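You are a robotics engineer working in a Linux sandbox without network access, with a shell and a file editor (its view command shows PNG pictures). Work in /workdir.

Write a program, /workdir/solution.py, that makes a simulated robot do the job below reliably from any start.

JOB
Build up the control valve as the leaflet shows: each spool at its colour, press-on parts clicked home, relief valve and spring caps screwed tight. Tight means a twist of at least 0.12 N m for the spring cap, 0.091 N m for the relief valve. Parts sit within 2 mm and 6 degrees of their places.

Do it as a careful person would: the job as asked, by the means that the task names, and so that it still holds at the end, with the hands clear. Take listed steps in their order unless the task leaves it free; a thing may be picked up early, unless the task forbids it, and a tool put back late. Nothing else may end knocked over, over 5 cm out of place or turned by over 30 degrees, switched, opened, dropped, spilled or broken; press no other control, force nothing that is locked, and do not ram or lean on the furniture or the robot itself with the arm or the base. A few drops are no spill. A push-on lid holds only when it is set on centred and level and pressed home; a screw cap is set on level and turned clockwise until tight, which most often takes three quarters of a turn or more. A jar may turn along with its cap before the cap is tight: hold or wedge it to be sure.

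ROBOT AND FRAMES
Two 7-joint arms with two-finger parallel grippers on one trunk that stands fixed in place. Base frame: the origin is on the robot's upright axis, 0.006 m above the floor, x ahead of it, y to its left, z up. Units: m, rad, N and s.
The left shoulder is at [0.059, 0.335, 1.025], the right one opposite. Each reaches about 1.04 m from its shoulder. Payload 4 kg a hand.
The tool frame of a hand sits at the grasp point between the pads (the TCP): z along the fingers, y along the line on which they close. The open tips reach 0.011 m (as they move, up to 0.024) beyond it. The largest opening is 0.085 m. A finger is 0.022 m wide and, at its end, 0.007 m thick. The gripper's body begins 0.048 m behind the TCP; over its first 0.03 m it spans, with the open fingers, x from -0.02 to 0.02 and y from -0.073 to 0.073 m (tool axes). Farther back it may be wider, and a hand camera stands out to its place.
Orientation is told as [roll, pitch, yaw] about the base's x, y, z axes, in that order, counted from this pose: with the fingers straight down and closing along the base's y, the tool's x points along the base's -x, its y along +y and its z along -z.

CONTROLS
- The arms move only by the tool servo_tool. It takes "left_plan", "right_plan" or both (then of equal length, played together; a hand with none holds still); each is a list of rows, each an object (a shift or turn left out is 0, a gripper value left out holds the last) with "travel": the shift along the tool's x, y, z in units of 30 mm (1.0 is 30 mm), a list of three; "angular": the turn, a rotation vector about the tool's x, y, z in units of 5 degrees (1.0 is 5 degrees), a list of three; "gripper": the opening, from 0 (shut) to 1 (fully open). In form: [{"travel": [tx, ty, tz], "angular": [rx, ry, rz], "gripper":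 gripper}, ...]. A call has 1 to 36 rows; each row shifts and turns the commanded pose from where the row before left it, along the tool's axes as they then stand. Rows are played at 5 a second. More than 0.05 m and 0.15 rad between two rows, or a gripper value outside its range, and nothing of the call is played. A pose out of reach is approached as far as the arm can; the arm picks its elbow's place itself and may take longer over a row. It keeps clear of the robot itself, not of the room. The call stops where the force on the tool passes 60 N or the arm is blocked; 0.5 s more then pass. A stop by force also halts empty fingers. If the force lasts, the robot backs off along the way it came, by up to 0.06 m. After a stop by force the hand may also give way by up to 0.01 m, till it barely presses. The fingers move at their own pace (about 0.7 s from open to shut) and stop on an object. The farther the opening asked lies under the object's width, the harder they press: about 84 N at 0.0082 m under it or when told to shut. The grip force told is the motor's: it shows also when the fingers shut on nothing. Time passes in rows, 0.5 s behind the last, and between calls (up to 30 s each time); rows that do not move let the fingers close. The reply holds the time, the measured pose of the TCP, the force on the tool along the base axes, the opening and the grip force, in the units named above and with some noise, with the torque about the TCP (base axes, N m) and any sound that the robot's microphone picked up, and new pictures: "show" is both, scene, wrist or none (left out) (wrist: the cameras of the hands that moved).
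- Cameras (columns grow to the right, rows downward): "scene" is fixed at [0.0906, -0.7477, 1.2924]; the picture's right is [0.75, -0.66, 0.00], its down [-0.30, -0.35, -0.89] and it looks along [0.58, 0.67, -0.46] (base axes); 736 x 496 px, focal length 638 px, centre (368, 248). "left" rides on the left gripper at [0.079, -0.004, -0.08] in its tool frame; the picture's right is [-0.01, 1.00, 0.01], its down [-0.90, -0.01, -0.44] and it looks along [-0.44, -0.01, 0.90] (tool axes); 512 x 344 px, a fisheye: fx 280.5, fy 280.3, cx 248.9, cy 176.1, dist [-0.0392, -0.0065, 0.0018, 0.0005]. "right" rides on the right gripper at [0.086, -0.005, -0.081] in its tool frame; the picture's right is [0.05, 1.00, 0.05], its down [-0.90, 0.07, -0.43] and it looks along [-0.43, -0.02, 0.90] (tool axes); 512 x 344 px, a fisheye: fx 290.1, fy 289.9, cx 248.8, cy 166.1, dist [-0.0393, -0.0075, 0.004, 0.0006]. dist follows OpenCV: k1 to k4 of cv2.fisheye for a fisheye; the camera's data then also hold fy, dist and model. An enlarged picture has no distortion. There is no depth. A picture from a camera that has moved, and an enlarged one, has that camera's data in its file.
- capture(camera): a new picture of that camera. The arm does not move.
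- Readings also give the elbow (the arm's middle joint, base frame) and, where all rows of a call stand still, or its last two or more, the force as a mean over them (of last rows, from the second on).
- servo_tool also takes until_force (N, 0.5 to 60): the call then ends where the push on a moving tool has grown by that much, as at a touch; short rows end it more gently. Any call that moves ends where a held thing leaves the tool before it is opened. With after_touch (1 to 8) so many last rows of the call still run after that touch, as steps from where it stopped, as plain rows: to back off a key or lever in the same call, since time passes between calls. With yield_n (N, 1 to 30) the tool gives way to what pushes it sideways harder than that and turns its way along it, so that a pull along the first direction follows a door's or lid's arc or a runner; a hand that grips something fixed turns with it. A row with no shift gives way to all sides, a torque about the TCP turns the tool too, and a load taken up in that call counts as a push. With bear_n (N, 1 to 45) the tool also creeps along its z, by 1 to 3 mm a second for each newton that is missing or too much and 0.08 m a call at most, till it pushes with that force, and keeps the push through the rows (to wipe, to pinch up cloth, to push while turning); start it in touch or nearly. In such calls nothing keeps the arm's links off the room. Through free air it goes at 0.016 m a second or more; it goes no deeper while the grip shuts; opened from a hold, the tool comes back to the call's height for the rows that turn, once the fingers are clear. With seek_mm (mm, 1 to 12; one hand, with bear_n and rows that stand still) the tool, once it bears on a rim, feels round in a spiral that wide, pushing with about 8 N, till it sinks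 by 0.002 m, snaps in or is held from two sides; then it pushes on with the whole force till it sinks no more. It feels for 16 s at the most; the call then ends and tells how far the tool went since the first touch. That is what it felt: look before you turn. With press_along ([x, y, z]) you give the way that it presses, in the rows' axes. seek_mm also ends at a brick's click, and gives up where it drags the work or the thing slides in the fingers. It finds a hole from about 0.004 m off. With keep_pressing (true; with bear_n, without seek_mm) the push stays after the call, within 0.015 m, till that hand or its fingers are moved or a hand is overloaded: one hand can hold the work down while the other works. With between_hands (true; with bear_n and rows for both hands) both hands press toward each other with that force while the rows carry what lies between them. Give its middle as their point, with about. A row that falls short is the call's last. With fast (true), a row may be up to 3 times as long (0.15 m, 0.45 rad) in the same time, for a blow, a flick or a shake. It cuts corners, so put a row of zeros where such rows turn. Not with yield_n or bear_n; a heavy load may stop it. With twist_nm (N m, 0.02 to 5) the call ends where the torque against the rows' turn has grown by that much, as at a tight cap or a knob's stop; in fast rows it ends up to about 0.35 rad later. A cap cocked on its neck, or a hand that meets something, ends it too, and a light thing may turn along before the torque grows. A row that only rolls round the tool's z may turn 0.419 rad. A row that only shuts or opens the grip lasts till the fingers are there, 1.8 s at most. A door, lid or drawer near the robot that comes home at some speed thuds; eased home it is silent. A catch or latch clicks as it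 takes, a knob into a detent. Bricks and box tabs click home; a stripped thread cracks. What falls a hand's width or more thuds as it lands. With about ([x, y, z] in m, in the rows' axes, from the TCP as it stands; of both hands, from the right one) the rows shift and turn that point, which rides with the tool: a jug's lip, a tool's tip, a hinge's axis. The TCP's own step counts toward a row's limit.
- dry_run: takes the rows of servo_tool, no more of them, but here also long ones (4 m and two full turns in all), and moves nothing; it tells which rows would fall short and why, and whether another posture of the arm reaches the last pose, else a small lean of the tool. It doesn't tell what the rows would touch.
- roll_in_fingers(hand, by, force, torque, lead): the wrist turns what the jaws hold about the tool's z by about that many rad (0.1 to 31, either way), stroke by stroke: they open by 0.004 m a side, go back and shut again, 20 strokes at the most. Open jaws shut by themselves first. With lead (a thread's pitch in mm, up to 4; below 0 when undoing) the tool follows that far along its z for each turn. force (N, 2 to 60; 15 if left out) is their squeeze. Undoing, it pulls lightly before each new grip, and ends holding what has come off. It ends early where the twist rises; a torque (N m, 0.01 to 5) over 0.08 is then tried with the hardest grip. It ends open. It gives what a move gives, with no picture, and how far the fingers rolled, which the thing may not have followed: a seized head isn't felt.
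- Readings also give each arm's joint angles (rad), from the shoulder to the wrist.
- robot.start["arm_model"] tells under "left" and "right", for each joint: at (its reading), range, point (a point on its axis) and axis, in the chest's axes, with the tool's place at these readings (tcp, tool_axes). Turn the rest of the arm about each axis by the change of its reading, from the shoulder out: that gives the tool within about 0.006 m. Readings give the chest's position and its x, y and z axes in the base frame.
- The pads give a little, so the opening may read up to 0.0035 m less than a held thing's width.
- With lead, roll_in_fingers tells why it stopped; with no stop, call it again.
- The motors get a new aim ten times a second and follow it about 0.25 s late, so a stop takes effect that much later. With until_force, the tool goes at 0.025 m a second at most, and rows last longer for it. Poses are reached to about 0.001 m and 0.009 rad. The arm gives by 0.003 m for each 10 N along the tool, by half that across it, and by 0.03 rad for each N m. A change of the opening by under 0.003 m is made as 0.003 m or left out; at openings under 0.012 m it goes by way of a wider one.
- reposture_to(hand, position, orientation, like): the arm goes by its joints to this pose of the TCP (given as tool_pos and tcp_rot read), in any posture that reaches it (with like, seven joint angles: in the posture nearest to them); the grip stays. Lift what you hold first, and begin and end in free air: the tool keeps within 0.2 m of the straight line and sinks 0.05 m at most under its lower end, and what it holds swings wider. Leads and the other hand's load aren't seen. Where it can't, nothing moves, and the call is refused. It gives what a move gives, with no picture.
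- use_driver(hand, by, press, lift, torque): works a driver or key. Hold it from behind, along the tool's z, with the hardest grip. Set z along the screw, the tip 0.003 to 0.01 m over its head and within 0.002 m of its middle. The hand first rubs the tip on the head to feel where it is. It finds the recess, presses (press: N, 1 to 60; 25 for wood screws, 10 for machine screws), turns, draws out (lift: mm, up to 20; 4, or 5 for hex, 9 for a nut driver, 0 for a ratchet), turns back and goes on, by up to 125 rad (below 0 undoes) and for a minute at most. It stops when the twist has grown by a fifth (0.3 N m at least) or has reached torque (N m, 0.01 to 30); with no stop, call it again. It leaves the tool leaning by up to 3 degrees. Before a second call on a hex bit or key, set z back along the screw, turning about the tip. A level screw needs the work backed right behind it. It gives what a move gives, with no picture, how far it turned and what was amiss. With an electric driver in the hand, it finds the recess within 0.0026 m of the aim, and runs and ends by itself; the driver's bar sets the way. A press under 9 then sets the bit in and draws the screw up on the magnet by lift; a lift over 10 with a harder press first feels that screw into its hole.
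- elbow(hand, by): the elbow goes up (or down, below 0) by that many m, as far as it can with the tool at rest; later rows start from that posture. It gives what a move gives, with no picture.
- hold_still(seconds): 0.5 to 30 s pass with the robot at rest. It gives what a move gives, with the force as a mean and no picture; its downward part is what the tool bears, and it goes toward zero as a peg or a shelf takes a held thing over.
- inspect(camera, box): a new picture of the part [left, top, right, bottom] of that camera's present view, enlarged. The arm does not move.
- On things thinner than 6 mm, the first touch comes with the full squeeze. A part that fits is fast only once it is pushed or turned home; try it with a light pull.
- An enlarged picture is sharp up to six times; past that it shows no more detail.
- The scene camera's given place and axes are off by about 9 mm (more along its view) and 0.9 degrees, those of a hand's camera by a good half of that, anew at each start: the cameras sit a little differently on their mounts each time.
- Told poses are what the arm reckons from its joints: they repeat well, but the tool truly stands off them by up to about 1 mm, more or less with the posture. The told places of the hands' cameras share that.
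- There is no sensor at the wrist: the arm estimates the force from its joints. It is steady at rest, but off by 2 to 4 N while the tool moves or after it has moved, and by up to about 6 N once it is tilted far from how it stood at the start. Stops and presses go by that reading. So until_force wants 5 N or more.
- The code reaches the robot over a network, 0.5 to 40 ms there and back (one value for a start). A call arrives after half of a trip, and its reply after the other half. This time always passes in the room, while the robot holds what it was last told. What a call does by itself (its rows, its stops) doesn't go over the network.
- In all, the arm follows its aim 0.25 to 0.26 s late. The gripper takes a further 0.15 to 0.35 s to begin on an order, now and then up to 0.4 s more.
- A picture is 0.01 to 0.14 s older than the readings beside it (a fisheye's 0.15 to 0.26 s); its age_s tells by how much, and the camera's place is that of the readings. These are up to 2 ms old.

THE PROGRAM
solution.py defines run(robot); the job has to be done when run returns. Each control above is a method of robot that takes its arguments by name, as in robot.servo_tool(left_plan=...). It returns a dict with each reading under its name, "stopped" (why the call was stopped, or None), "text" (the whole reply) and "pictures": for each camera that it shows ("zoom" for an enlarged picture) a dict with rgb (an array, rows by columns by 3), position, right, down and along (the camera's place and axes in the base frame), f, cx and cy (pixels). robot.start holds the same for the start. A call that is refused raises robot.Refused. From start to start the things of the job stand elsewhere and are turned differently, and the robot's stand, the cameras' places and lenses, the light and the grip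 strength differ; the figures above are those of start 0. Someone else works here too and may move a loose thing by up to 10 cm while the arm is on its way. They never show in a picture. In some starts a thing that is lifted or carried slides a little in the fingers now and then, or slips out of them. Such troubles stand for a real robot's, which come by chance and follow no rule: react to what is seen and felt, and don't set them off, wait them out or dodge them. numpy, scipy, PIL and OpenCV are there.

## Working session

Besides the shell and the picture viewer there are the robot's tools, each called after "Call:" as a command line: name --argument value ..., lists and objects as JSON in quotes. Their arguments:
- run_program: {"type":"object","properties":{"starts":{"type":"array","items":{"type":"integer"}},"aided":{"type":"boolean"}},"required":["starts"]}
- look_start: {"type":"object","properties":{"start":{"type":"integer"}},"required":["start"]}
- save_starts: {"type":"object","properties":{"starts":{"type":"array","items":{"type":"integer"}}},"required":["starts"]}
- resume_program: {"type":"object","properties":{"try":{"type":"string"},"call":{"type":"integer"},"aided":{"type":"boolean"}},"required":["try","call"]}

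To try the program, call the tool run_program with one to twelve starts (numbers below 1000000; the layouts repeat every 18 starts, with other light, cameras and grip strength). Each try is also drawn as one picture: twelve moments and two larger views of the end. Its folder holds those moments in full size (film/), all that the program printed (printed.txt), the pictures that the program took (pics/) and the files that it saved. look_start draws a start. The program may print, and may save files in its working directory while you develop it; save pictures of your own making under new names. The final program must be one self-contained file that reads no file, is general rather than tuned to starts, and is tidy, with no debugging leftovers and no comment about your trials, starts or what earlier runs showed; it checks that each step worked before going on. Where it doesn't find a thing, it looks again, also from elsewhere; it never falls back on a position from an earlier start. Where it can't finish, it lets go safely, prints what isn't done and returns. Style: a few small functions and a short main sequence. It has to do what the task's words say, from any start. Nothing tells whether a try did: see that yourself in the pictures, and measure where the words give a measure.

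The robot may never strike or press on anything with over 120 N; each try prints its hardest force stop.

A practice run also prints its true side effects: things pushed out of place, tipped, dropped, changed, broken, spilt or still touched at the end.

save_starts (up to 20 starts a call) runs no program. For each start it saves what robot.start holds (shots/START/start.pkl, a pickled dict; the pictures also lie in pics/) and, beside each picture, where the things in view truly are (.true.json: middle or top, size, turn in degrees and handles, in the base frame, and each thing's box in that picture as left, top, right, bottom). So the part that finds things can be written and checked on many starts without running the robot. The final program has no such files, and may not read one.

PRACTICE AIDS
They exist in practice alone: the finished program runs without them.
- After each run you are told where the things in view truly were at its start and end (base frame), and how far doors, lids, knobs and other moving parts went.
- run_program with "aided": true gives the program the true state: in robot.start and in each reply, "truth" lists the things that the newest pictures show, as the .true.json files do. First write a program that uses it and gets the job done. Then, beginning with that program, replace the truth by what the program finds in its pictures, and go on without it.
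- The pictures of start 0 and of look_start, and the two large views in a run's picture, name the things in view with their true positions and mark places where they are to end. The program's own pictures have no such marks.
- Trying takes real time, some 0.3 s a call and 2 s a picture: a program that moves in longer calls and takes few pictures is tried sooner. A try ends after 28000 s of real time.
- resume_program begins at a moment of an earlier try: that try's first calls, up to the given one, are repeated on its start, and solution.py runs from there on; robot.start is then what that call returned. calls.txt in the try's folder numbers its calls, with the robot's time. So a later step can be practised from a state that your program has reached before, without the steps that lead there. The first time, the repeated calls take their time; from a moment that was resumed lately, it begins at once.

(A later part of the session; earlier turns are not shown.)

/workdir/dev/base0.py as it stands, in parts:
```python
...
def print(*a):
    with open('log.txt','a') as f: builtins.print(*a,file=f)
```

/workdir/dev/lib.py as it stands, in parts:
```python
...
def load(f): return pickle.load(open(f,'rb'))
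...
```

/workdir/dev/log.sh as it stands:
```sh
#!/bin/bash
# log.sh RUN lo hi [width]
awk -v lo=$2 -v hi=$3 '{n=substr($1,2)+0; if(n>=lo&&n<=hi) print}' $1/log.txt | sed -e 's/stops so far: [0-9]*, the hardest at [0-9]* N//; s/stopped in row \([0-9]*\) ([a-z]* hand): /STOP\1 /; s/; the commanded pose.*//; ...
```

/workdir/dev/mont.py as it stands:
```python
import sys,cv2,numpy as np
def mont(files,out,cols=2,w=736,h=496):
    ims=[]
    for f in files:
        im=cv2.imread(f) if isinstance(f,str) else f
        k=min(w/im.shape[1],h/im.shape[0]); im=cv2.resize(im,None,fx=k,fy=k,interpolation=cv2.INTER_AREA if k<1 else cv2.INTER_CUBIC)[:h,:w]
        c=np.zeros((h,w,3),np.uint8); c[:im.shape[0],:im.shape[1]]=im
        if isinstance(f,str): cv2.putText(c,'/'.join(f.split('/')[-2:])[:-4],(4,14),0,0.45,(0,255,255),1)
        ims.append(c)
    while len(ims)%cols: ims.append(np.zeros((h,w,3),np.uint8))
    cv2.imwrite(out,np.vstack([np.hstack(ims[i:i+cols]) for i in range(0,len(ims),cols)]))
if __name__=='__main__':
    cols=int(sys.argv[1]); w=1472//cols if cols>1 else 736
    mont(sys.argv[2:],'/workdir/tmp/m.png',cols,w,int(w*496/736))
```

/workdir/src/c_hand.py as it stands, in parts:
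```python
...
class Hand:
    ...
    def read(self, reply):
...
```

Call:
run_program --starts '[104,103,56,108,60,101]' --aided true

```text
start 104: the program ran to its end; ended at 1541 s after 750 calls; force stops 0; side effects: none; picture: runs/039_start104/film.png
truly, at the start (base frame, m): blue-collared spool middle [0.647, 0.198, 0.801], turned 76.0 degrees; centring spring middle [0.426, -0.354, 0.746], turned 31.0 degrees; yellow-collared spool middle [0.649, 0.15, 0.801], turned -156.0 degrees; centring spring middle [0.458, -0.229, 0.746], turned 173.0 degrees; red-collared spool middle [0.65, 0.102, 0.801], turned 53.0 degrees; centring spring middle [0.422, -0.094, 0.746], turned -134.0 degrees; port plug middle [0.48, -0.018, 0.745], turned -97.0 degrees; port plug middle [0.479, -0.338, 0.745], turned -33.0 degrees; relief valve middle [0.651, 0.054, 0.805], turned 99.0 degrees; tamper cap middle [0.438, -0.443, 0.743], turned -29.0 degrees; spool seal middle [0.444, 0.251, 0.738], turned -158.0 degrees; spool seal middle [0.539, -0.474, 0.738], turned 173.0 degrees; spool seal middle [0.485, -0.179, 0.738], turned -104.0 degrees; spring retainer middle [0.533, 0.057, 0.739], turned -64.0 degrees; spring retainer middle [0.643, -0.501, 0.739], turned -126.0 degrees; spring retainer middle [0.415, -0.035, 0.739], turned -59.0 degrees
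truly, at the end (base frame, m): blue-collared spool middle [0.647, 0.198, 0.801], turned 76.0 degrees; centring spring middle [0.426, -0.354, 0.746], turned 31.0 degrees; yellow-collared spool middle [0.649, 0.15, 0.801], turned -156.0 degrees; centring spring middle [0.458, -0.229, 0.746], turned 173.0 degrees; red-collared spool middle [0.65, 0.102, 0.801], turned 53.0 degrees; centring spring middle [0.422, -0.094, 0.746], turned -134.0 degrees; port plug middle [0.548, -0.107, 0.838], turned 89.0 degrees; port plug middle [0.551, -0.218, 0.838], turned -106.0 degrees; relief valve middle [0.579, -0.078, 0.832], turned 43.0 degrees; tamper cap middle [0.579, -0.078, 0.857], turned -24.0 degrees; spool seal middle [0.444, 0.251, 0.738], turned -158.0 degrees; spool seal middle [0.583, -0.245, 0.842], turned 47.0 degrees; spool seal middle [0.485, -0.179, 0.738], turned -104.0 degrees; spring retainer middle [0.533, 0.057, 0.739], turned -64.0 degrees; spring retainer middle [0.643, -0.501, 0.739], turned -126.0 degrees; spring retainer middle [0.415, -0.035, 0.739], turned -59.0 degrees
tamper cap: the fingers did not close on it
seal: it is not home
seal: it is not home
seal: it is not home
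seal: it is not home
seal: it is not home
seal: it is not home
seal: it is not home
seal: it is not home
Stopped: the seal could not be fitted. Not done: seal, seal, seal, red spool, yellow spool, blue spool, spring, spring, spring, retainer, retainer, retainer, spring cap, spring cap, spring cap.

start 103: the program ran to its end; ended at 1528 s after 735 calls; force stops 0; side effects: none; picture: runs/039_start103/film.png
truly, at the start (base frame, m): blue-collared spool middle [0.472, 0.23, 0.813], turned 50.0 degrees; centring spring middle [0.39, 0.253, 0.754], turned -99.0 degrees; yellow-collared spool middle [0.476, 0.281, 0.813], turned -172.0 degrees; centring spring middle [0.467, -0.317, 0.754], turned -65.0 degrees; red-collared spool middle [0.481, 0.333, 0.813], turned -105.0 degrees; centring spring middle [0.517, -0.284, 0.754], turned 114.0 degrees; port plug middle [0.475, -0.25, 0.752], turned 86.0 degrees; port plug middle [0.369, -0.072, 0.752], turned -87.0 degrees; relief valve middle [0.467, 0.178, 0.817], turned -7.0 degrees; tamper cap middle [0.422, 0.085, 0.751], turned -78.0 degrees; spool seal middle [0.709, 0.358, 0.745], turned 83.0 degrees; spool seal middle [0.407, -0.139, 0.745], turned 103.0 degrees; spool seal middle [0.408, -0.435, 0.745], turned -11.0 degrees; spring retainer middle [0.671, -0.222, 0.747], turned -144.0 degrees; spring retainer middle [0.407, 0.042, 0.747], turned 87.0 degrees; spring retainer middle [0.53, -0.539, 0.747], turned 84.0 degrees
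truly, at the end (base frame, m): blue-collared spool middle [0.472, 0.23, 0.813], turned 50.0 degrees; centring spring middle [0.39, 0.253, 0.754], turned -99.0 degrees; yellow-collared spool middle [0.476, 0.281, 0.813], turned -172.0 degrees; centring spring middle [0.467, -0.317, 0.754], turned -65.0 degrees; red-collared spool middle [0.481, 0.333, 0.813], turned -105.0 degrees; centring spring middle [0.517, -0.284, 0.754], turned 114.0 degrees; port plug middle [0.523, -0.029, 0.853], turned -23.0 degrees; port plug middle [0.53, -0.149, 0.853], turned -102.0 degrees; relief valve middle [0.556, 0.003, 0.847], turned 17.0 degrees; tamper cap middle [0.556, 0.003, 0.874], turned -77.0 degrees; spool seal middle [0.709, 0.358, 0.745], turned 83.0 degrees; spool seal middle [0.566, -0.177, 0.854], turned 141.0 degrees; spool seal middle [0.563, -0.117, 0.858], turned 6.0 degrees; spring retainer middle [0.671, -0.222, 0.747], turned -144.0 degrees; spring retainer middle [0.407, 0.042, 0.747], turned 87.0 degrees; spring retainer middle [0.53, -0.539, 0.747], turned 84.0 degrees
port plug: it slipped out of the fingers
seal: it is not home
seal: it is not home
seal: it is not home
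seal: it is not home
seal: it is not home
seal: it is not home
seal: it is not home
seal: it is not home
Stopped: the seal could not be fitted. Not done: seal, seal, red spool, yellow spool, blue spool, spring, spring, spring, retainer, retainer, retainer, spring cap, spring cap, spring cap.

start 56: the program ran to its end; ended at 1668 s after 823 calls; force stops 0; side effects: none; picture: runs/039_start56/film.png
truly, at the start (base frame, m): red-collared spool middle [0.564, 0.322, 0.805], turned -1.0 degrees; centring spring middle [0.516, -0.042, 0.746], turned 1.0 degrees; yellow-collared spool middle [0.561, 0.374, 0.805], turned -146.0 degrees; centring spring middle [0.758, 0.287, 0.746], turned 173.0 degrees; blue-collared spool middle [0.558, 0.425, 0.805], turned -99.0 degrees; centring spring middle [0.537, -0.178, 0.746], turned 89.0 degrees; port plug middle [0.438, 0.188, 0.744], turned 3.0 degrees; port plug middle [0.57, -0.193, 0.744], turned -103.0 degrees; relief valve middle [0.567, 0.271, 0.809], turned -148.0 degrees; tamper cap middle [0.667, 0.304, 0.743], turned -178.0 degrees; spool seal middle [0.498, 0.038, 0.738], turned -76.0 degrees; spool seal middle [0.68, -0.079, 0.738], turned 61.0 degrees; spool seal middle [0.557, -0.1, 0.738], turned 126.0 degrees; spring retainer middle [0.755, -0.104, 0.739], turned 120.0 degrees; spring retainer middle [0.433, 0.377, 0.739], turned 153.0 degrees; spring retainer middle [0.483, 0.133, 0.739], turned -33.0 degrees
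truly, at the end (base frame, m): red-collared spool middle [0.564, 0.322, 0.805], turned -1.0 degrees; centring spring middle [0.516, -0.042, 0.746], turned 1.0 degrees; yellow-collared spool middle [0.561, 0.374, 0.805], turned -146.0 degrees; centring spring middle [0.758, 0.287, 0.746], turned 173.0 degrees; blue-collared spool middle [0.558, 0.425, 0.805], turned -99.0 degrees; centring spring middle [0.537, -0.178, 0.746], turned 89.0 degrees; port plug middle [0.587, 0.017, 0.845], turned -178.0 degrees; port plug middle [0.558, 0.134, 0.845], turned -103.0 degrees; relief valve middle [0.584, 0.171, 0.839], turned 40.0 degrees; tamper cap middle [0.584, 0.171, 0.866], turned 167.0 degrees; spool seal middle [0.613, 0.054, 0.849], turned -57.0 degrees; spool seal middle [0.627, -0.004, 0.846], turned 125.0 degrees; spring retainer middle [0.755, -0.104, 0.739], turned 120.0 degrees; spring retainer middle [0.433, 0.377, 0.739], turned 153.0 degrees; spring retainer middle [0.483, 0.133, 0.739], turned -33.0 degrees; spring cap middle [0.686, 0.028, 0.752], turned -67.0 degrees
seal: it is not home
seal: it is not home
seal: it is not home
seal: it is not home
seal: it is not home
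seal: it is not home
seal: it is not home
seal: it is not home
seal: it is not home
Stopped: the seal could not be fitted. Not done: seal, seal, blue spool, yellow spool, red spool, spring, spring, spring, retainer, retainer, retainer, spring cap, spring cap, spring cap.

start 108: the program ran to its end; ended at 1414 s after 694 calls; force stops 0; side effects: none; picture: runs/039_start108/film.png
truly, at the start (base frame, m): red-collared spool middle [0.706, 0.293, 0.799], turned -15.0 degrees; centring spring middle [0.739, 0.437, 0.746], turned -70.0 degrees; yellow-collared spool middle [0.713, 0.248, 0.799], turned 125.0 degrees; centring spring middle [0.493, -0.138, 0.746], turned -48.0 degrees; blue-collared spool middle [0.699, 0.339, 0.799], turned -85.0 degrees; centring spring middle [0.465, 0.14, 0.746], turned -126.0 degrees; port plug middle [0.641, 0.121, 0.745], turned 74.0 degrees; port plug middle [0.592, -0.326, 0.745], turned -153.0 degrees; relief valve middle [0.72, 0.202, 0.803], turned 56.0 degrees; tamper cap middle [0.495, -0.232, 0.744], turned 143.0 degrees; spool seal middle [0.579, -0.419, 0.739], turned 175.0 degrees; spool seal middle [0.58, 0.002, 0.739], turned 6.0 degrees; spool seal middle [0.537, 0.305, 0.739], turned -39.0 degrees; spring retainer middle [0.551, 0.088, 0.74], turned -62.0 degrees; spring retainer middle [0.491, 0.001, 0.74], turned 93.0 degrees; spring cap middle [0.749, -0.231, 0.751], turned -41.0 degrees
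truly, at the end (base frame, m): red-collared spool middle [0.706, 0.293, 0.799], turned -15.0 degrees; centring spring middle [0.739, 0.437, 0.746], turned -70.0 degrees; yellow-collared spool middle [0.713, 0.248, 0.799], turned 125.0 degrees; centring spring middle [0.493, -0.138, 0.746], turned -48.0 degrees; blue-collared spool middle [0.699, 0.339, 0.799], turned -85.0 degrees; centring spring middle [0.465, 0.14, 0.746], turned -126.0 degrees; port plug middle [0.628, 0.0, 0.835], turned 104.0 degrees; port plug middle [0.635, -0.107, 0.835], turned 132.0 degrees; relief valve middle [0.656, 0.029, 0.83], turned -61.0 degrees; tamper cap middle [0.656, 0.029, 0.854], turned -1.0 degrees; spool seal middle [0.667, -0.132, 0.839], turned 134.0 degrees; spool seal middle [0.58, 0.002, 0.739], turned 6.0 degrees; spool seal middle [0.537, 0.305, 0.739], turned -39.0 degrees; spring retainer middle [0.551, 0.088, 0.74], turned -62.0 degrees; spring retainer middle [0.491, 0.001, 0.74], turned 93.0 degrees; spring cap middle [0.749, -0.231, 0.751], turned -41.0 degrees
seal: it is not home
seal: it is not home
seal: it is not home
seal: it is not home
seal: it is not home
seal: it is not home
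seal: it is not home
seal: it is not home
Stopped: the seal could not be fitted. Not done: seal, seal, seal, blue spool, yellow spool, red spool, spring, spring, spring, retainer, retainer, retainer, spring cap, spring cap, spring cap.

start 60: the program ran to its end; ended at 1766 s after 734 calls; force stops 0; side effects: none; picture: runs/039_start60/film.png
truly, at the start (base frame, m): blue-collared spool middle [0.691, 0.28, 0.799], turned -56.0 degrees; centring spring middle [0.501, -0.313, 0.744], turned -130.0 degrees; yellow-collared spool middle [0.616, 0.22, 0.799], turned -127.0 degrees; centring spring middle [0.458, -0.314, 0.744], turned 36.0 degrees; red-collared spool middle [0.654, 0.25, 0.799], turned 158.0 degrees; centring spring middle [0.556, -0.013, 0.744], turned 29.0 degrees; port plug middle [0.603, -0.452, 0.743], turned -19.0 degrees; port plug middle [0.6, 0.351, 0.743], turned 142.0 degrees; relief valve middle [0.578, 0.19, 0.803], turned 58.0 degrees; tamper cap middle [0.673, 0.38, 0.741], turned 45.0 degrees; spool seal middle [0.503, -0.055, 0.737], turned -58.0 degrees; spool seal middle [0.559, -0.158, 0.737], turned 152.0 degrees; spool seal middle [0.5, 0.07, 0.737], turned -17.0 degrees; spring retainer middle [0.451, -0.03, 0.738], turned 3.0 degrees; spring retainer middle [0.536, 0.381, 0.738], turned -10.0 degrees; spring retainer middle [0.847, 0.116, 0.738], turned -68.0 degrees
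truly, at the end (base frame, m): blue-collared spool middle [0.647, -0.056, 0.817], turned -57.0 degrees; centring spring middle [0.647, -0.056, 0.86], turned -130.0 degrees; yellow-collared spool middle [0.644, -0.111, 0.817], turned -127.0 degrees; centring spring middle [0.64, -0.167, 0.86], turned 42.0 degrees; red-collared spool middle [0.641, -0.167, 0.817], turned 128.0 degrees; centring spring middle [0.644, -0.112, 0.86], turned -15.0 degrees; port plug middle [0.617, -0.026, 0.836], turned -92.0 degrees; port plug middle [0.611, -0.137, 0.836], turned -159.0 degrees; relief valve middle [0.65, 0.0, 0.831], turned 9.0 degrees; tamper cap middle [0.65, 0.0, 0.856], turned -15.0 degrees; spool seal middle [0.641, -0.167, 0.837], turned -43.0 degrees; spool seal middle [0.647, -0.056, 0.837], turned 109.0 degrees; spool seal middle [0.644, -0.111, 0.837], turned -61.0 degrees; spring retainer middle [0.641, -0.167, 0.879], turned 18.0 degrees; spring retainer middle [0.644, -0.111, 0.879], turned 20.0 degrees; spring retainer middle [0.647, -0.056, 0.879], turned -57.0 degrees
spring: TEST forgot
retainer: the fingers did not close on it
The valve is built up.

start 101: the program ran to its end; ended at 1512 s after 752 calls; force stops 0; side effects: none; picture: runs/039_start101/film.png
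truly, at the start (base frame, m): blue-collared spool middle [0.57, 0.28, 0.808], turned 55.0 degrees; centring spring middle [0.661, 0.36, 0.747], turned 167.0 degrees; yellow-collared spool middle [0.574, 0.333, 0.808], turned 103.0 degrees; centring spring middle [0.572, -0.259, 0.747], turned 89.0 degrees; red-collared spool middle [0.565, 0.227, 0.808], turned 164.0 degrees; centring spring middle [0.677, -0.167, 0.747], turned -162.0 degrees; port plug middle [0.558, -0.445, 0.746], turned -163.0 degrees; port plug middle [0.679, 0.039, 0.746], turned -41.0 degrees; relief valve middle [0.56, 0.174, 0.812], turned -76.0 degrees; tamper cap middle [0.712, -0.149, 0.744], turned 47.0 degrees; spool seal middle [0.436, 0.109, 0.739], turned -83.0 degrees; spool seal middle [0.572, -0.296, 0.739], turned 46.0 degrees; spool seal middle [0.414, 0.234, 0.739], turned 156.0 degrees; spring retainer middle [0.505, -0.034, 0.74], turned -120.0 degrees; spring retainer middle [0.57, -0.397, 0.74], turned 88.0 degrees; spring retainer middle [0.703, -0.038, 0.74], turned -140.0 degrees
truly, at the end (base frame, m): blue-collared spool middle [0.57, 0.28, 0.808], turned 55.0 degrees; centring spring middle [0.661, 0.36, 0.747], turned 167.0 degrees; yellow-collared spool middle [0.574, 0.333, 0.808], turned 103.0 degrees; centring spring middle [0.572, -0.259, 0.747], turned 89.0 degrees; red-collared spool middle [0.565, 0.227, 0.808], turned 164.0 degrees; centring spring middle [0.677, -0.167, 0.747], turned -162.0 degrees; port plug middle [0.589, -0.128, 0.849], turned 152.0 degrees; port plug middle [0.576, -0.006, 0.849], turned -56.0 degrees; relief valve middle [0.608, 0.029, 0.843], turned -105.0 degrees; tamper cap middle [0.608, 0.029, 0.871], turned -47.0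 degrees; spool seal middle [0.62, -0.094, 0.854], turned -82.0 degrees; spool seal middle [0.627, -0.155, 0.851], turned 80.0 degrees; spool seal middle [0.414, 0.234, 0.739], turned 156.0 degrees; spring retainer middle [0.505, -0.034, 0.74], turned -120.0 degrees; spring retainer middle [0.57, -0.397, 0.74], turned 88.0 degrees; spring retainer middle [0.703, -0.038, 0.74], turned -140.0 degrees
tamper cap: the right arm was stopped on its way
seal: it is not home
seal: it is not home
seal: it is not home
seal: it is not home
seal: it is not home
seal: it is not home
seal: it is not home
seal: it is not home
Stopped: the seal could not be fitted. Not done: seal, seal, red spool, yellow spool, blue spool, spring, spring, spring, retainer, retainer, retainer, spring cap, spring cap, spring cap.
```

```bash
cd /workdir && python3 dev/sum2.py runs/039_* | cut -c1-600
```

```text
## 039_start101 T19.3(0.46/19) 
  !!#191 tamper cap the right arm was stopped on its way: seal#255:f6.5c seal#285:f9.4 seal#299:f8.9 seal#313:f8.9 
  !!#322 seal it is not home: seal#347:f8.3 seal#360:f9.1 seal#373:f9.4 
  !!#382 seal it is not home: seal#407:f8.4 seal#420:f9.0 seal#433:f9.3 
  !!#442 seal it is not home: seal#467:f8.2 seal#480:f9.3 seal#493:f9.5 
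  !!#502 seal it is not home: seal#527:f8.2 seal#540:f9.1 seal#553:f9.4 
  !!#562 seal it is not home: seal#587:f8.1 seal#600:f9.2 seal#613:f9.4 
  !!#622 seal it is not home: seal#647:f8.1 seal#660:f8.9 seal#673:f9.5 
  !!#682 seal it is not home: seal#707:f8.1 seal#720:f9.3 seal#734:f8.7 
  !!#743 seal it is not home: V16[(5, '3.6'), (6, '3.6!'), (7, '-20.4!'), (8, '-20.4!')]  END 1512s
## 039_start103 
  !!#63 port plug it slipped out of the fingers: T19.4(0.46/1) seal#266:f6.8 seal#279:f9.0 seal#293:f9.2 
  !!#302 seal it is not home: seal#326:f9.3 seal#339:f8.5 seal#353:f8.3 
  !!#362 seal it is not home: seal#387:f9.0 seal#400:f8.7 seal#414:f8.6 
  !!#423 seal it is not home: seal#447:f9.2 seal#460:f8.8 seal#474:f8.6 
  !!#483 seal it is not home: seal#507:f9.1 seal#520:f8.7 seal#534:f8.5 
  !!#543 seal it is not home: seal#568:f8.9 seal#581:f8.5 seal#595:f8.9 
  !!#604 seal it is not home: seal#628:f8.9 seal#641:f8.5 seal#655:f8.3 
  !!#664 seal it is not home: seal#690:f8.7 seal#703:f8.9 seal#717:f9.1 
  !!#726 seal it is not home: V16[(5, '4.4'), (6, '4.4!'), (7, '-19.0!'), (8, '-19.0!')]  END 1528s
## 039_start104 <#88 move aside port plug -0.5> T20.1(0.44/1) 
  !!#216 tamper cap the fingers did not close on it: seal#274:f10.1 seal#287:f9.9 seal#301:f9.8 
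  !!#310 seal it is not home: seal#334:f9.4 seal#348:f10.1 seal#362:f10.2 
  !!#371 seal it is not home: seal#395:f10.3 seal#409:f10.2 seal#423:f10.3 
  !!#432 seal it is not home: seal#456:f10.2 seal#470:f10.3 seal#484:f10.2 
  !!#493 seal it is not home: seal#518:f10.2 seal#532:f10.0 seal#546:f10.2 
  !!#555 seal it is not home: seal#579:f10.2 seal#593:f10.3 seal#607:f10.5 
  !!#616 seal it is not home: seal#641:f10.5 seal#655:f10.4 seal#669:f10.3 
  !!#678 seal it is not home: seal#703:f10.1 seal#717:f9.5 seal#731:f9.5 
  !!#740 seal it is not home: V16[(4, '3.2'), (5, '3.2!'), (6, '3.2!'), (7, '-17.9!')]  END 1540s
## 039_start108 T22.2(0.59/3) seal#227:f9.2 seal#240:f9.3 seal#254:f9.9 
  !!#263 seal it is not home: seal#288:f10.0 seal#301:f9.3 seal#315:f9.3 
  !!#324 seal it is not home: seal#348:f9.2 seal#361:f9.2 seal#375:f9.2 
  !!#384 seal it is not home: seal#408:f9.1 seal#421:f9.2 seal#435:f9.0 
  !!#444 seal it is not home: seal#468:f9.2 seal#481:f8.9 seal#495:f9.1 
  !!#504 seal it is not home: seal#528:f9.1 seal#541:f9.2 seal#555:f9.0 
  !!#564 seal it is not home: seal#588:f9.0 seal#601:f9.1 seal#615:f9.1 
  !!#624 seal it is not home: seal#649:f9.2 seal#662:f9.0 seal#676:f9.0 
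  !!#685 seal it is not home: V19[(4, '3.3'), (5, '3.3!'), (6, '3.3!'), (7, '-17.4!')]  END 1414s
## 039_start56 T21.0(0.47/18) seal#245:f8.5 seal#260:f5.2 seal#275:f4.8 
  !!#284 seal it is not home: seal#332:f7.3 seal#345:f9.0 seal#359:f9.0 
  !!#368 seal it is not home: seal#393:f8.5 seal#406:f8.6 seal#419:f8.1 
  !!#428 seal it is not home: seal#455:f6.9 seal#470:f6.6 seal#485:f6.7 
  !!#494 seal it is not home: seal#519:f8.3 seal#532:f8.5 seal#547:f6.9 
  !!#556 seal it is not home: seal#582:f6.8 seal#597:f6.7 seal#612:f6.7 
  !!#621 seal it is not home: seal#647:f7.1 seal#662:f6.6 seal#677:f6.9 
  !!#686 seal it is not home: seal#712:f6.9 seal#727:f6.7 seal#742:f6.7 
  !!#751 seal it is not home: seal#777:f6.9 seal#792:f5.8 seal#805:f8.3 
  !!#814 seal it is not home: V16[(5, '3.2'), (6, '3.2!'), (7, '-19.4!'), (8, '-19.4!')]  END 1668s
## 039_start60 <#87 move aside port plug -0.75> T19.6(0.35/1) SEEK(spoo#324) SEEK(spoo#339) SEEK(spoo#354) 
  !!#371 spring TEST forgot: <#401 stock: seated True> 
  !!#507 retainer the fingers did not close on it: T19.9(0.63/2) T19.7(0.46/2) T20.0(0.56/2) V16  END 1766s
```

```bash
cd /workdir && F='^#[0-9]* [0-9]*s \(slot\|rack\|wring\|identify\|foot\|seen\|elbow\)'; dev/log.sh runs/039_start108 213 242 170 | grep -v "$F"; python3 - <<'E'
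exec(open('/workdir/dev/lib.py').read())
fs=[]
for d,i in (('039_start108',2),('039_start104',2),('039_start103',1)):
    fs.append(sorted(glob.glob(f'/workdir/runs/{d}/s*_v.png'))[i])
    T=[t for f in sorted(glob.glob(f'/workdir/runs/{d}/c0*.pkl'))[-8:] for t in load(f)['truth'] or [] if 'seal' in t['name'] and t['tilt']>3]; print(T[-1:])
mont(fs,'/workdir/tmp/m.png',3,430,290)
E
```

```text
#213 500s MOVE seal right cost 0.3 lean 0 hc 0.0 | [0.58 -0.418 0.738] ax [0. 0. 1.] yaw 3.93 tilt 0 c 0.1 fall 0 open 16 | [0.668 -0.132 0.842] ax [0. 0. 1.] yaw 2.88 ti
#215 505s [lower 0.7616] r p=[0.5802 -0.4192 0.7608] a=[3.93 -0.002 -0.001] F=[-0.7 -0.3 0.7] Tz=0.01 w=0.0381 gf=0.0
#216 506s [gripped 0.0218 off [0.2909 -0. -0.7548]] r p=[0.5804 -0.419 0.7614] a=[3.928 -0.002 -0.001] F=[-0.5 -0.1 1.4] Tz=0.01 w=0.0189 gf=3.0
#217 506s gripped in hand [-0.0004 0.3536 0.0007] 0.27 w 0.0189 ('spool seal', [0.58, -0.42, 0.739], [0.734, 0.744], 0, 177.0) [0.5806 -0.4188 0.7391]
#220 513s carried in hand [-0.0491 0.789 0.0023] 0.27 w 0.0182 ('spool seal', [0.669, -0.13, 0.856], [0.851, 0.861], 0, 117.0) [0.67 -0.1296 0.8562]
#222 516s [lower 0.8550] r p=[0.6692 -0.1281 0.8623] a=[2.882 -0.005 0.001] F=[-0.7 -0.6 3. ] Tz=0.02 w=0.0182 gf=2.9 STOP5 force
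#222 516s set down -1.7 True
#226 522s [lower 0.8578] r p=[0.6681 -0.1305 0.873 ] a=[2.881 -0. -0.001] F=[-0.7 -2.2 0.6] Tz=-0.11 w=0.0 gf=46.9 STOP4 force
#227 523s felt 9.2 clicked False
#230 532s [lower 0.8636] r p=[0.6683 -0.1313 0.8624] a=[5.857 -0.002 0.001] F=[0.6 -0.2 0.9] Tz=0.01 w=0.0358 gf=0.1
#232 534s [pinch] r p=[0.6681 -0.1304 0.8638] a=[5.857 0.002 -0.001] F=[0.4 1.2 0.3] Tz=0.01 w=0.0179 gf=1.0
#235 539s [pinch] r p=[0.6677 -0.1306 0.8629] a=[4.281 0.001 0.003] F=[1.2 -1.6 -1.2] Tz=-0.08 w=0.0221 gf=35.6
#239 545s [lower 0.8578] r p=[0.6683 -0.1301 0.8731] a=[4.281 0.001 0.003] F=[0.8 -1.1 1.1] Tz=-0.13 w=0.0 gf=55.4 STOP4 force
#240 546s felt 9.3 clicked False
[{'name': 'spool seal', 'centre': [0.667, -0.132, 0.839], 'size': [0.022, 0.022, 0.009], 'yaw': 135.0, 'tilt': 49, 'foot_top_z': [0.825, 0.854]}]
[{'name': 'spool seal', 'centre': [0.582, -0.245, 0.842], 'size': [0.023, 0.023, 0.01], 'yaw': 131.0, 'tilt': 88, 'foot_top_z': [0.831, 0.854]}]
[{'name': 'spool seal', 'centre': [0.562, -0.117, 0.858], 'size': [0.025, 0.025, 0.01], 'yaw': 5.0, 'tilt': 32, 'foot_top_z': [0.844, 0.871]}]
```

View /workdir/tmp/m.png

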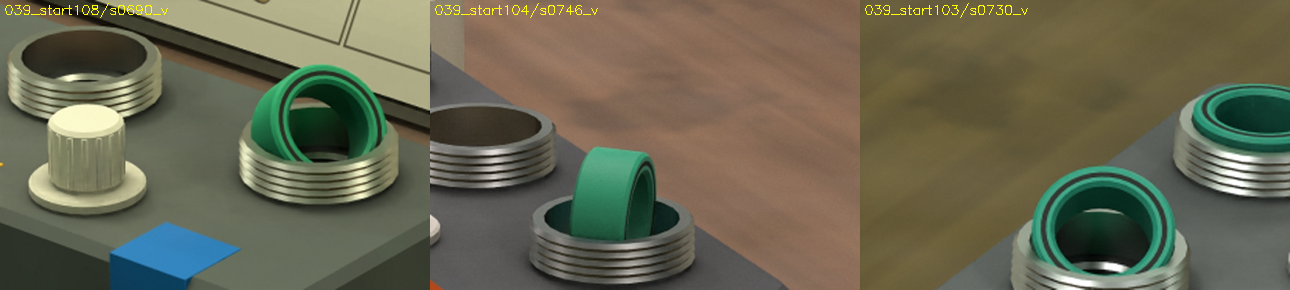

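```bash
cd /workdir && ls && wc -l src/*.py && cat src/j_work.py
```

```text
__pycache__
dev
pics
runs
shots
solution.py
src
src_v026
src_v032
src_v036
start0
tmp
   52 src/a_head.py
   64 src/a_zdbg.py
  121 src/b_view.py
  269 src/c_hand.py
  123 src/d_valve.py
  166 src/e_parts.py
  160 src/f_bench.py
  196 src/g_plan.py
   46 src/h_seat.py
   61 src/i_look.py
  333 src/j_work.py
 1591 total
# ---------------------------------------------------------------- the work

THREAD, THREAD_DOUBT = 19.5, 4.5    # rad from where a thread starts to its stop
TWIST_DOUBT = 0.25                  # N m by which a reading of the twist may be off


class Fitter:
    """Works through the leaflet with one hand at a time."""

    def __init__(self, hands):
        body, colours = measure_valve(hands)
        self.hands, self.bench = hands, Bench(body)
        self.seats, self.done = leaflet(colours), []
        self.hand = None        # the hand that is over the bench
        self.origin = None      # the grasp at which its load was taken
        self.seated = False     # whether the next seat's part already rests in it
        self.surveys = 0
        self.colours = colours  #DBG

    def park(self):
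        if self.hand:
            self.travel(self.hand, self.hand.pose(*self.hand.parking))
            self.hand = None

    def travel(self, hand, goal, width=None):
        """Goes there over everything in the way, once the other hand has made room."""
        if hand is not self.hand:
            self.park()
            self.hand = hand
        points = [hand_points(round(opening, 3)) for opening in (hand.width, hand.width if width is None else width)]
        across, down = clear_way(hand, goal, np.vstack(points + (hand.load.solids() if hand.load else [])), self.bench.ground())
        hand.follow(across, width, settle=False)
        hand.raise_elbow()
        hand.follow(down)

    def survey(self):
        """Maps the bench, each time from somewhere else."""
        shift, views = 0.04 * heading(2.4 * self.surveys) * bool(self.surveys), []
        for hand in self.hands:
            for x, y in ((0.52, 0.12), (0.8, 0.12), (0.8, 0.38), (0.52, 0.38)):
                DBG['note'] = ('survey', self.surveys)  #DBG
                views.append(overlook(hand, x + shift[0], y * hand.sign + shift[1]))
            hand.unfold()
        self.surveys += 1
        self.bench.chart(views, self.seats[self.seated:])
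        dump_bench(self)  #DBG

    def look_at(self, grasp):
        """Measures the part anew from close by."""
        bench, hand, part = self.bench, grasp.hand, grasp.part
        self.travel(hand, vantage(bench, grasp), grasp.opening)
        DBG['note'] = ('look', part.kind.name, part.middle, part.axis, bench.mm, bench.table)  #DBG
        views = [hand.picture(part.along(part.kind.grip[0]), 0.04 + part.kind.length * part.mm / 2)]
        if bench.rise(part) > 0.04:
            seen = racked(views, np.r_[part.middle[:2], bench.table], bench.mm, bench.fixed)
        else:
            spot = np.r_[part.middle[:2], np.vstack(part.solids())[:, 2].min()]
            seen = identify(views, spot, bench.mm, bench.fixed, [part.kind])
            fitted, edges = fit_edges(views, part, bench.fixed)
            seen = fitted if not seen and edges > 0.25 else seen
        if not seen or (seen.kind, seen.colour) != (part.kind, part.colour):
            raise Trouble("it is no longer where it was")
        log('seen', (seen.middle - part.middle) * 1000, seen.axis, truth_near(seen.middle))  #DBG
        part.middle, part.axis = seen.middle, seen.axis

    def pick(self, grasp):
        hand, part, above, (place, angles) = grasp.hand, grasp.part, grasp.pose(0.035), grasp.pose()
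        if np.linalg.norm((hand.place - place)[:2]) < 0.006 and np.linalg.norm(hand.angles - above[1]) < 0.1:
            hand.follow(between(hand.aim, above, 0.025), grasp.opening)
        else:
            self.travel(hand, above, grasp.opening)
        if hand.lower(place) and hand.lower(place) and hand.place[2] > place[2] + 0.003:
            raise Trouble("the fingers came down on something")
        middle = (place + attitude(angles) @ grasp.hold.middle - hand.place) @ hand.axes * [1, 0, 1]
        hand.grip(grasp.hold.width - part.kind.squeeze)
        say(hand, f'gripped {grasp.hold.width:.4f} off {(middle - grasp.hold.middle) * 1000}')  #DBG
        if not (hand.pinching if grasp.skew else hand.grips(grasp.hold.width)):
            hand.grip(grasp.opening)
            raise Trouble("the fingers did not close on it")
        hand.load, self.origin = replace(part, middle=middle, axis=grasp.hold.axis), grasp
        self.bench.loose.remove(part)
        check_load(hand, 'gripped')  #DBG

    def set_down(self, grasp, part, rise):
        """Lowers the load into the place of `part`, feeling for the way in; tells whether it got there."""
        hand = grasp.hand
        grasp = replace(grasp, part=part, hold=replace(grasp.hold, middle=hand.load.middle))
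        self.travel(hand, grasp.pose(rise))
        check_load(hand, 'carried')  #DBG
        hand.go(hand.aim[0] + (part.along(0) - hand.held().along(0)) * [1, 1, 0])
        log('foot off', (part.along(0) - hand.held().along(0)) * 1000)  #DBG
        z = grasp.pose()[0][2]
        touched = hand.lower(np.r_[hand.aim[0][:2], z - 0.009])
        for force in (8, 15):
            if hand.place[2] > z + 0.0035:
                hand.seek(force)
                touched = hand.lower(np.r_[hand.aim[0][:2], z - 0.009])
        log(f'set down {(hand.place[2] - z) * 1000:.1f}', touched)  #DBG
        return -0.006 < hand.place[2] - z < 0.0035

    def release(self, grasp):
        grasp.hand.load = None
        grasp.hand.grip(grasp.opening)

    def relay(self, grasp):
        """Leaves the load at a rest on the bench, or back where it was taken."""
        if not self.set_down(grasp, grasp.part, self.bench.rise(grasp.part)) and grasp is not self.origin:
            raise Trouble("something is in the way on the bench")
        self.release(grasp)
        self.bench.loose.append(grasp.part)

    def move_aside(self, parts):
        """Moves the handiest of these parts to a roomy spot, if a hand can."""
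        goals = rests(self.bench, self.hands, parts[0])
        for skew in (0, -0.25, 0.25, -0.5, 0.5, -0.75, 0.75):
            _, take, leave = cheapest([takes(self.bench, self.hands, part, skew) for part in parts], goals)
            if take:
                log('NOTE move aside', parts[0].kind.name, skew)  #DBG
                self.look_at(take)
                self.pick(take)
                return self.relay(leave)

    def make_room(self):
        """Moves the parts that the spools would wall in to where there is room."""
        bench = self.bench
        later = margins(Ground(bench.scenery.heights, [solid for seat in self.seats for solid in seat.part(bench.body, seat.home).solids()]))
        for part in [part for part in bench.loose if part.kind in (SPRING, RETAINER, CAP)]:
            if not grasps(self.hands, part, later, bench.table, 0.02):
                self.move_aside([part])

    def bring(self, seat):
        """Moves a part for this seat into it, or a stage nearer."""
        bench = self.bench
        parts = list(filter(seat.suits, bench.loose))
        if not parts:
            raise Trouble("it does not show on the bench")
        take, _ = next_move(bench, self.hands, parts, seat)
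        self.look_at(take)
        take, leave = next_move(bench, self.hands, [take.part], seat)
        self.pick(take)
        if leave.part.middle[2] < bench.table + 0.05:
            return self.relay(leave)
        if not self.set_down(leave, seat.part(self.hand.body, seat.rest), seat.rise(bench)):
            raise Trouble("it does not go in")
        if seat.twist and self.clicks() < 0:
            raise Trouble("it has knocked a part under it loose")
        self.release(leave)
        self.note_fitted(seat)

    def stand_over(self, seat, height, width, lift):
        """Brings an upright hand's fingertips `lift` above that height on the body; returns the place and the free yaws."""
        ground = self.bench.scenery.widened(0.008)
        for hand in sorted(self.hands, key=lambda hand: hand is not self.hand):
            place = hand.body.at(seat.where + height * UP) + tip_length(width) * UP
            yaws = free_yaws(hand, place + 0.02 * UP, width, ground)
            if len(yaws) > 16:
                yaw = yaws[-1] if width else np.clip(hand.aim[1][0], yaws[0], yaws[-1])
                self.travel(hand, (place + lift * UP, tilted(yaw)), width)
                return place, yaws
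        raise Trouble("no hand can stand upright over it")

    def clicks(self):
        return sum(hand.clicks for hand in self.hands)

    def feel(self, seat, clicks=0):
        """Touches the top and presses till so many clicks are heard; tells how far it then stands proud.

        A part that still has far to go is only pressed lightly, since the hand would strike hard if it gave way.
        """
        place, _ = self.stand_over(seat, seat.top, 0, 0.015)
        hand, above = self.hand, self.hand.aim
        hand.lower(place - 0.006 * UP)
        for force, way_to_go in ((15, 0.008), (25, 0.003), (35, 0.0024), (41, 0.0022)):
            if self.clicks() < clicks and -0.003 < hand.place[2] - place[2] < way_to_go:
                hand.press(force)
        proud = hand.place[2] - place[2]
        if hand.force[2] > 10:
            hand.press(5)
        hand.go(*above, settle=False)
        log(f'felt {proud * 1000:.1f} clicked', self.clicks() == clicks)  #DBG
        return proud

    def pinch(self, seat):
        """Centres the part on its seat by closing the fingers on it crosswise; tells whether it is there."""
        kind = seat.kind
        width = 2 * kind.radius_at(kind.grip[0]) * self.bench.mm
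        place, yaws = self.stand_over(seat, seat.rest + kind.grip[0], width + 0.014, 0.03)
        hand = self.hand
        hand.lower(place)
        for yaw in yaws[-1] - np.array([0, TURN / 4]):
            hand.turn(between(hand.aim, (hand.aim[0], tilted(yaw)), turn=0.4))
            hand.grip(width - kind.squeeze)
            say(hand, 'pinch')  #DBG
            found = hand.grips(width)
            hand.grip(width + 0.014)
        return found

    def bears(self, twist, shut):
        """Whether the part, gripped anew and turned by small steps, bears this twist."""
        hand = self.hand
        place, (yaw, _, _) = hand.aim
        hand.grip(shut)
        for step in np.cumsum(np.linspace(0.02, 0.06, 8)):
            hand.turn([(place, tilted(yaw - step))])
            log(f'wring {step:.2f} went {yaw - hand.angles[0]:.3f} twist {hand.twist - DBG["idle"]:.2f} idle {DBG["idle"]:.2f}')  #DBG
            if hand.twist > twist:
                return True
        return False

    def screw(self, seat):
        """Turns the part clockwise till it is tight. Strokes are whole sixths of a turn, to suit a hexagon."""
        width = 2 * seat.kind.radius * self.bench.mm
        wide, shut, sink = width + 0.007, width - seat.kind.squeeze, (seat.rest - seat.home) * self.bench.mm * UP
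        start, yaws = self.stand_over(seat, seat.rest + seat.kind.grip[1] - 7, width + 0.012, 0.014)
        hand, first, idle = self.hand, yaws[-1], []
        span = (first - yaws[0] - 0.3) // (TURN / 6) * TURN / 6

        def pose(angle):
            return start - sink * min((seat.turned + angle) / THREAD, 1), tilted(first - angle)

        if hand.lower(pose(0)[0]):
            raise Trouble("the fingers came down on it")
        for _ in range(int(THREAD / span) + 12):
            idle.append(hand.twist)
            hand.grip(shut)
            if not hand.grips(width):
                hand.grip(wide)
                raise Trouble("the fingers did not close on it")
            stroke, pace = (span, 0.4) if seat.turned + span < THREAD - THREAD_DOUBT else (min(span, TURN / 3), 0.06)
            hand.turn(between(pose(0), pose(stroke), turn=pace), twist_nm=0.4)
            stopped = hand.stopped
            seat.turned += first - hand.angles[0]
            hand.grip(wide)
            idle.append(hand.twist)
            if stopped or seat.turned > THREAD + THREAD_DOUBT:
                DBG['idle'] = np.mean(idle)  #DBG
                tight = self.bears(np.mean(idle) + seat.twist + TWIST_DOUBT, shut)
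                hand.grip(wide)
                if tight:
                    log(f'TIGHT after {seat.turned:.1f}')  #DBG
                    return
            hand.turn(between((pose(0)[0], tilted(hand.aim[1][0])), pose(0), turn=0.4))
        raise Trouble("its thread does not take")

    def fasten(self, seat):
        """Screws or presses the part home, and does so again if it stands proud or has not clicked."""
        for leeway in (0.001, 0.0015, 0.002):
            if seat.twist:
                self.screw(seat)
            proud = self.feel(seat, seat.clicks) if seat.clicks or seat.twist or self.clicks() < 0 else 0
            if abs(proud) < leeway and self.clicks() >= seat.clicks:
                return
            if proud < -0.003:
                self.note_fitted(None)
                raise Trouble("it is not in its seat")
            if seat.clicks and proud > 0.002:
                self.pinch(seat)
        raise Trouble("it is not home")

    def note_fitted(self, resting):
        """Notes the parts that are done, and the seat, if any, in which a part rests unfastened."""
        body, self.seated = self.bench.body, bool(resting)
        self.bench.fitted = [seat.part(body, seat.home) for seat in self.done]
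        self.bench.fitted += [resting.part(body, resting.rest)] if resting else []

    def occupied(self, seat):
        """Feels whether a part rests in the seat: by its width where the spool stands out of it, else by its top."""
        if seat.kind is SPRING:
            return self.pinch(seat)
        return -0.0008 < self.feel(seat) < (seat.rest - seat.home) * self.bench.mm + 0.004

    def take_stock(self, seat):
        """Maps the bench, presses home what came loose, and feels whether a missing part has got into its seat."""
        self.withdraw()
        self.survey()
        under = [other for other in self.done if (other.where == seat.where).all()]
        if not self.seated and under and self.clicks() < 0:
            self.feel(under[-1])
        if not self.seated and sum(map(seat.suits, self.bench.loose)) < sum(map(seat.suits, self.seats)):
            if self.occupied(seat):
                self.note_fitted(seat)
            log('NOTE stock: seated', self.seated)  #DBG

    def fit_next(self):
        """Fits the leaflet's next part; after any mishap the bench is mapped anew and it is tried again."""
        seat = self.seats[0]
        log('=====', seat)  #DBG
        for hand in self.hands:
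            hand.clicks = hand.setbacks = 0
        for attempt in range(8):
            try:
                if attempt or not self.surveys:
                    self.take_stock(seat)
                if seat.kind is SPOOL:
                    self.make_room()
                if attempt in (2, 4, 6) and not self.seated and any(map(seat.suits, self.bench.loose)):
                    self.move_aside(list(filter(seat.suits, self.bench.loose)))
                for _ in range(5):
                    if not self.seated:
                        self.bring(seat)
                if self.seated:
                    self.fasten(seat)
                    self.done.append(self.seats.pop(0))
                    return self.note_fitted(None)
            except Trouble as trouble:
                log('TROUBLE', seat, trouble)  #DBG
                print(f"{seat}: {trouble}")
        raise Trouble(f"the {seat} could not be fitted")

    def withdraw(self):
        """Puts back what is still in the fingers and takes the hand away."""
        if self.hand and self.hand.load:
            self.relay(self.origin)
        self.park()


def run(robot):
    robot = Spy(robot)  #DBG
    hands = [Hand(robot, side) for side in ("right", "left")]
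    fitter = None
    try:
        for hand in hands:
            hand.unfold()
        fitter = Fitter(hands)
        while fitter.seats:
            fitter.fit_next()
        print("The valve is built up.")
    except Trouble as trouble:
        print(f"Stopped: {trouble}. Not done: {', '.join(map(str, fitter.seats)) if fitter else 'all of it'}.")
    if fitter:
        with contextlib.suppress(Trouble):
            fitter.withdraw()
        verify(fitter)  #DBG
```

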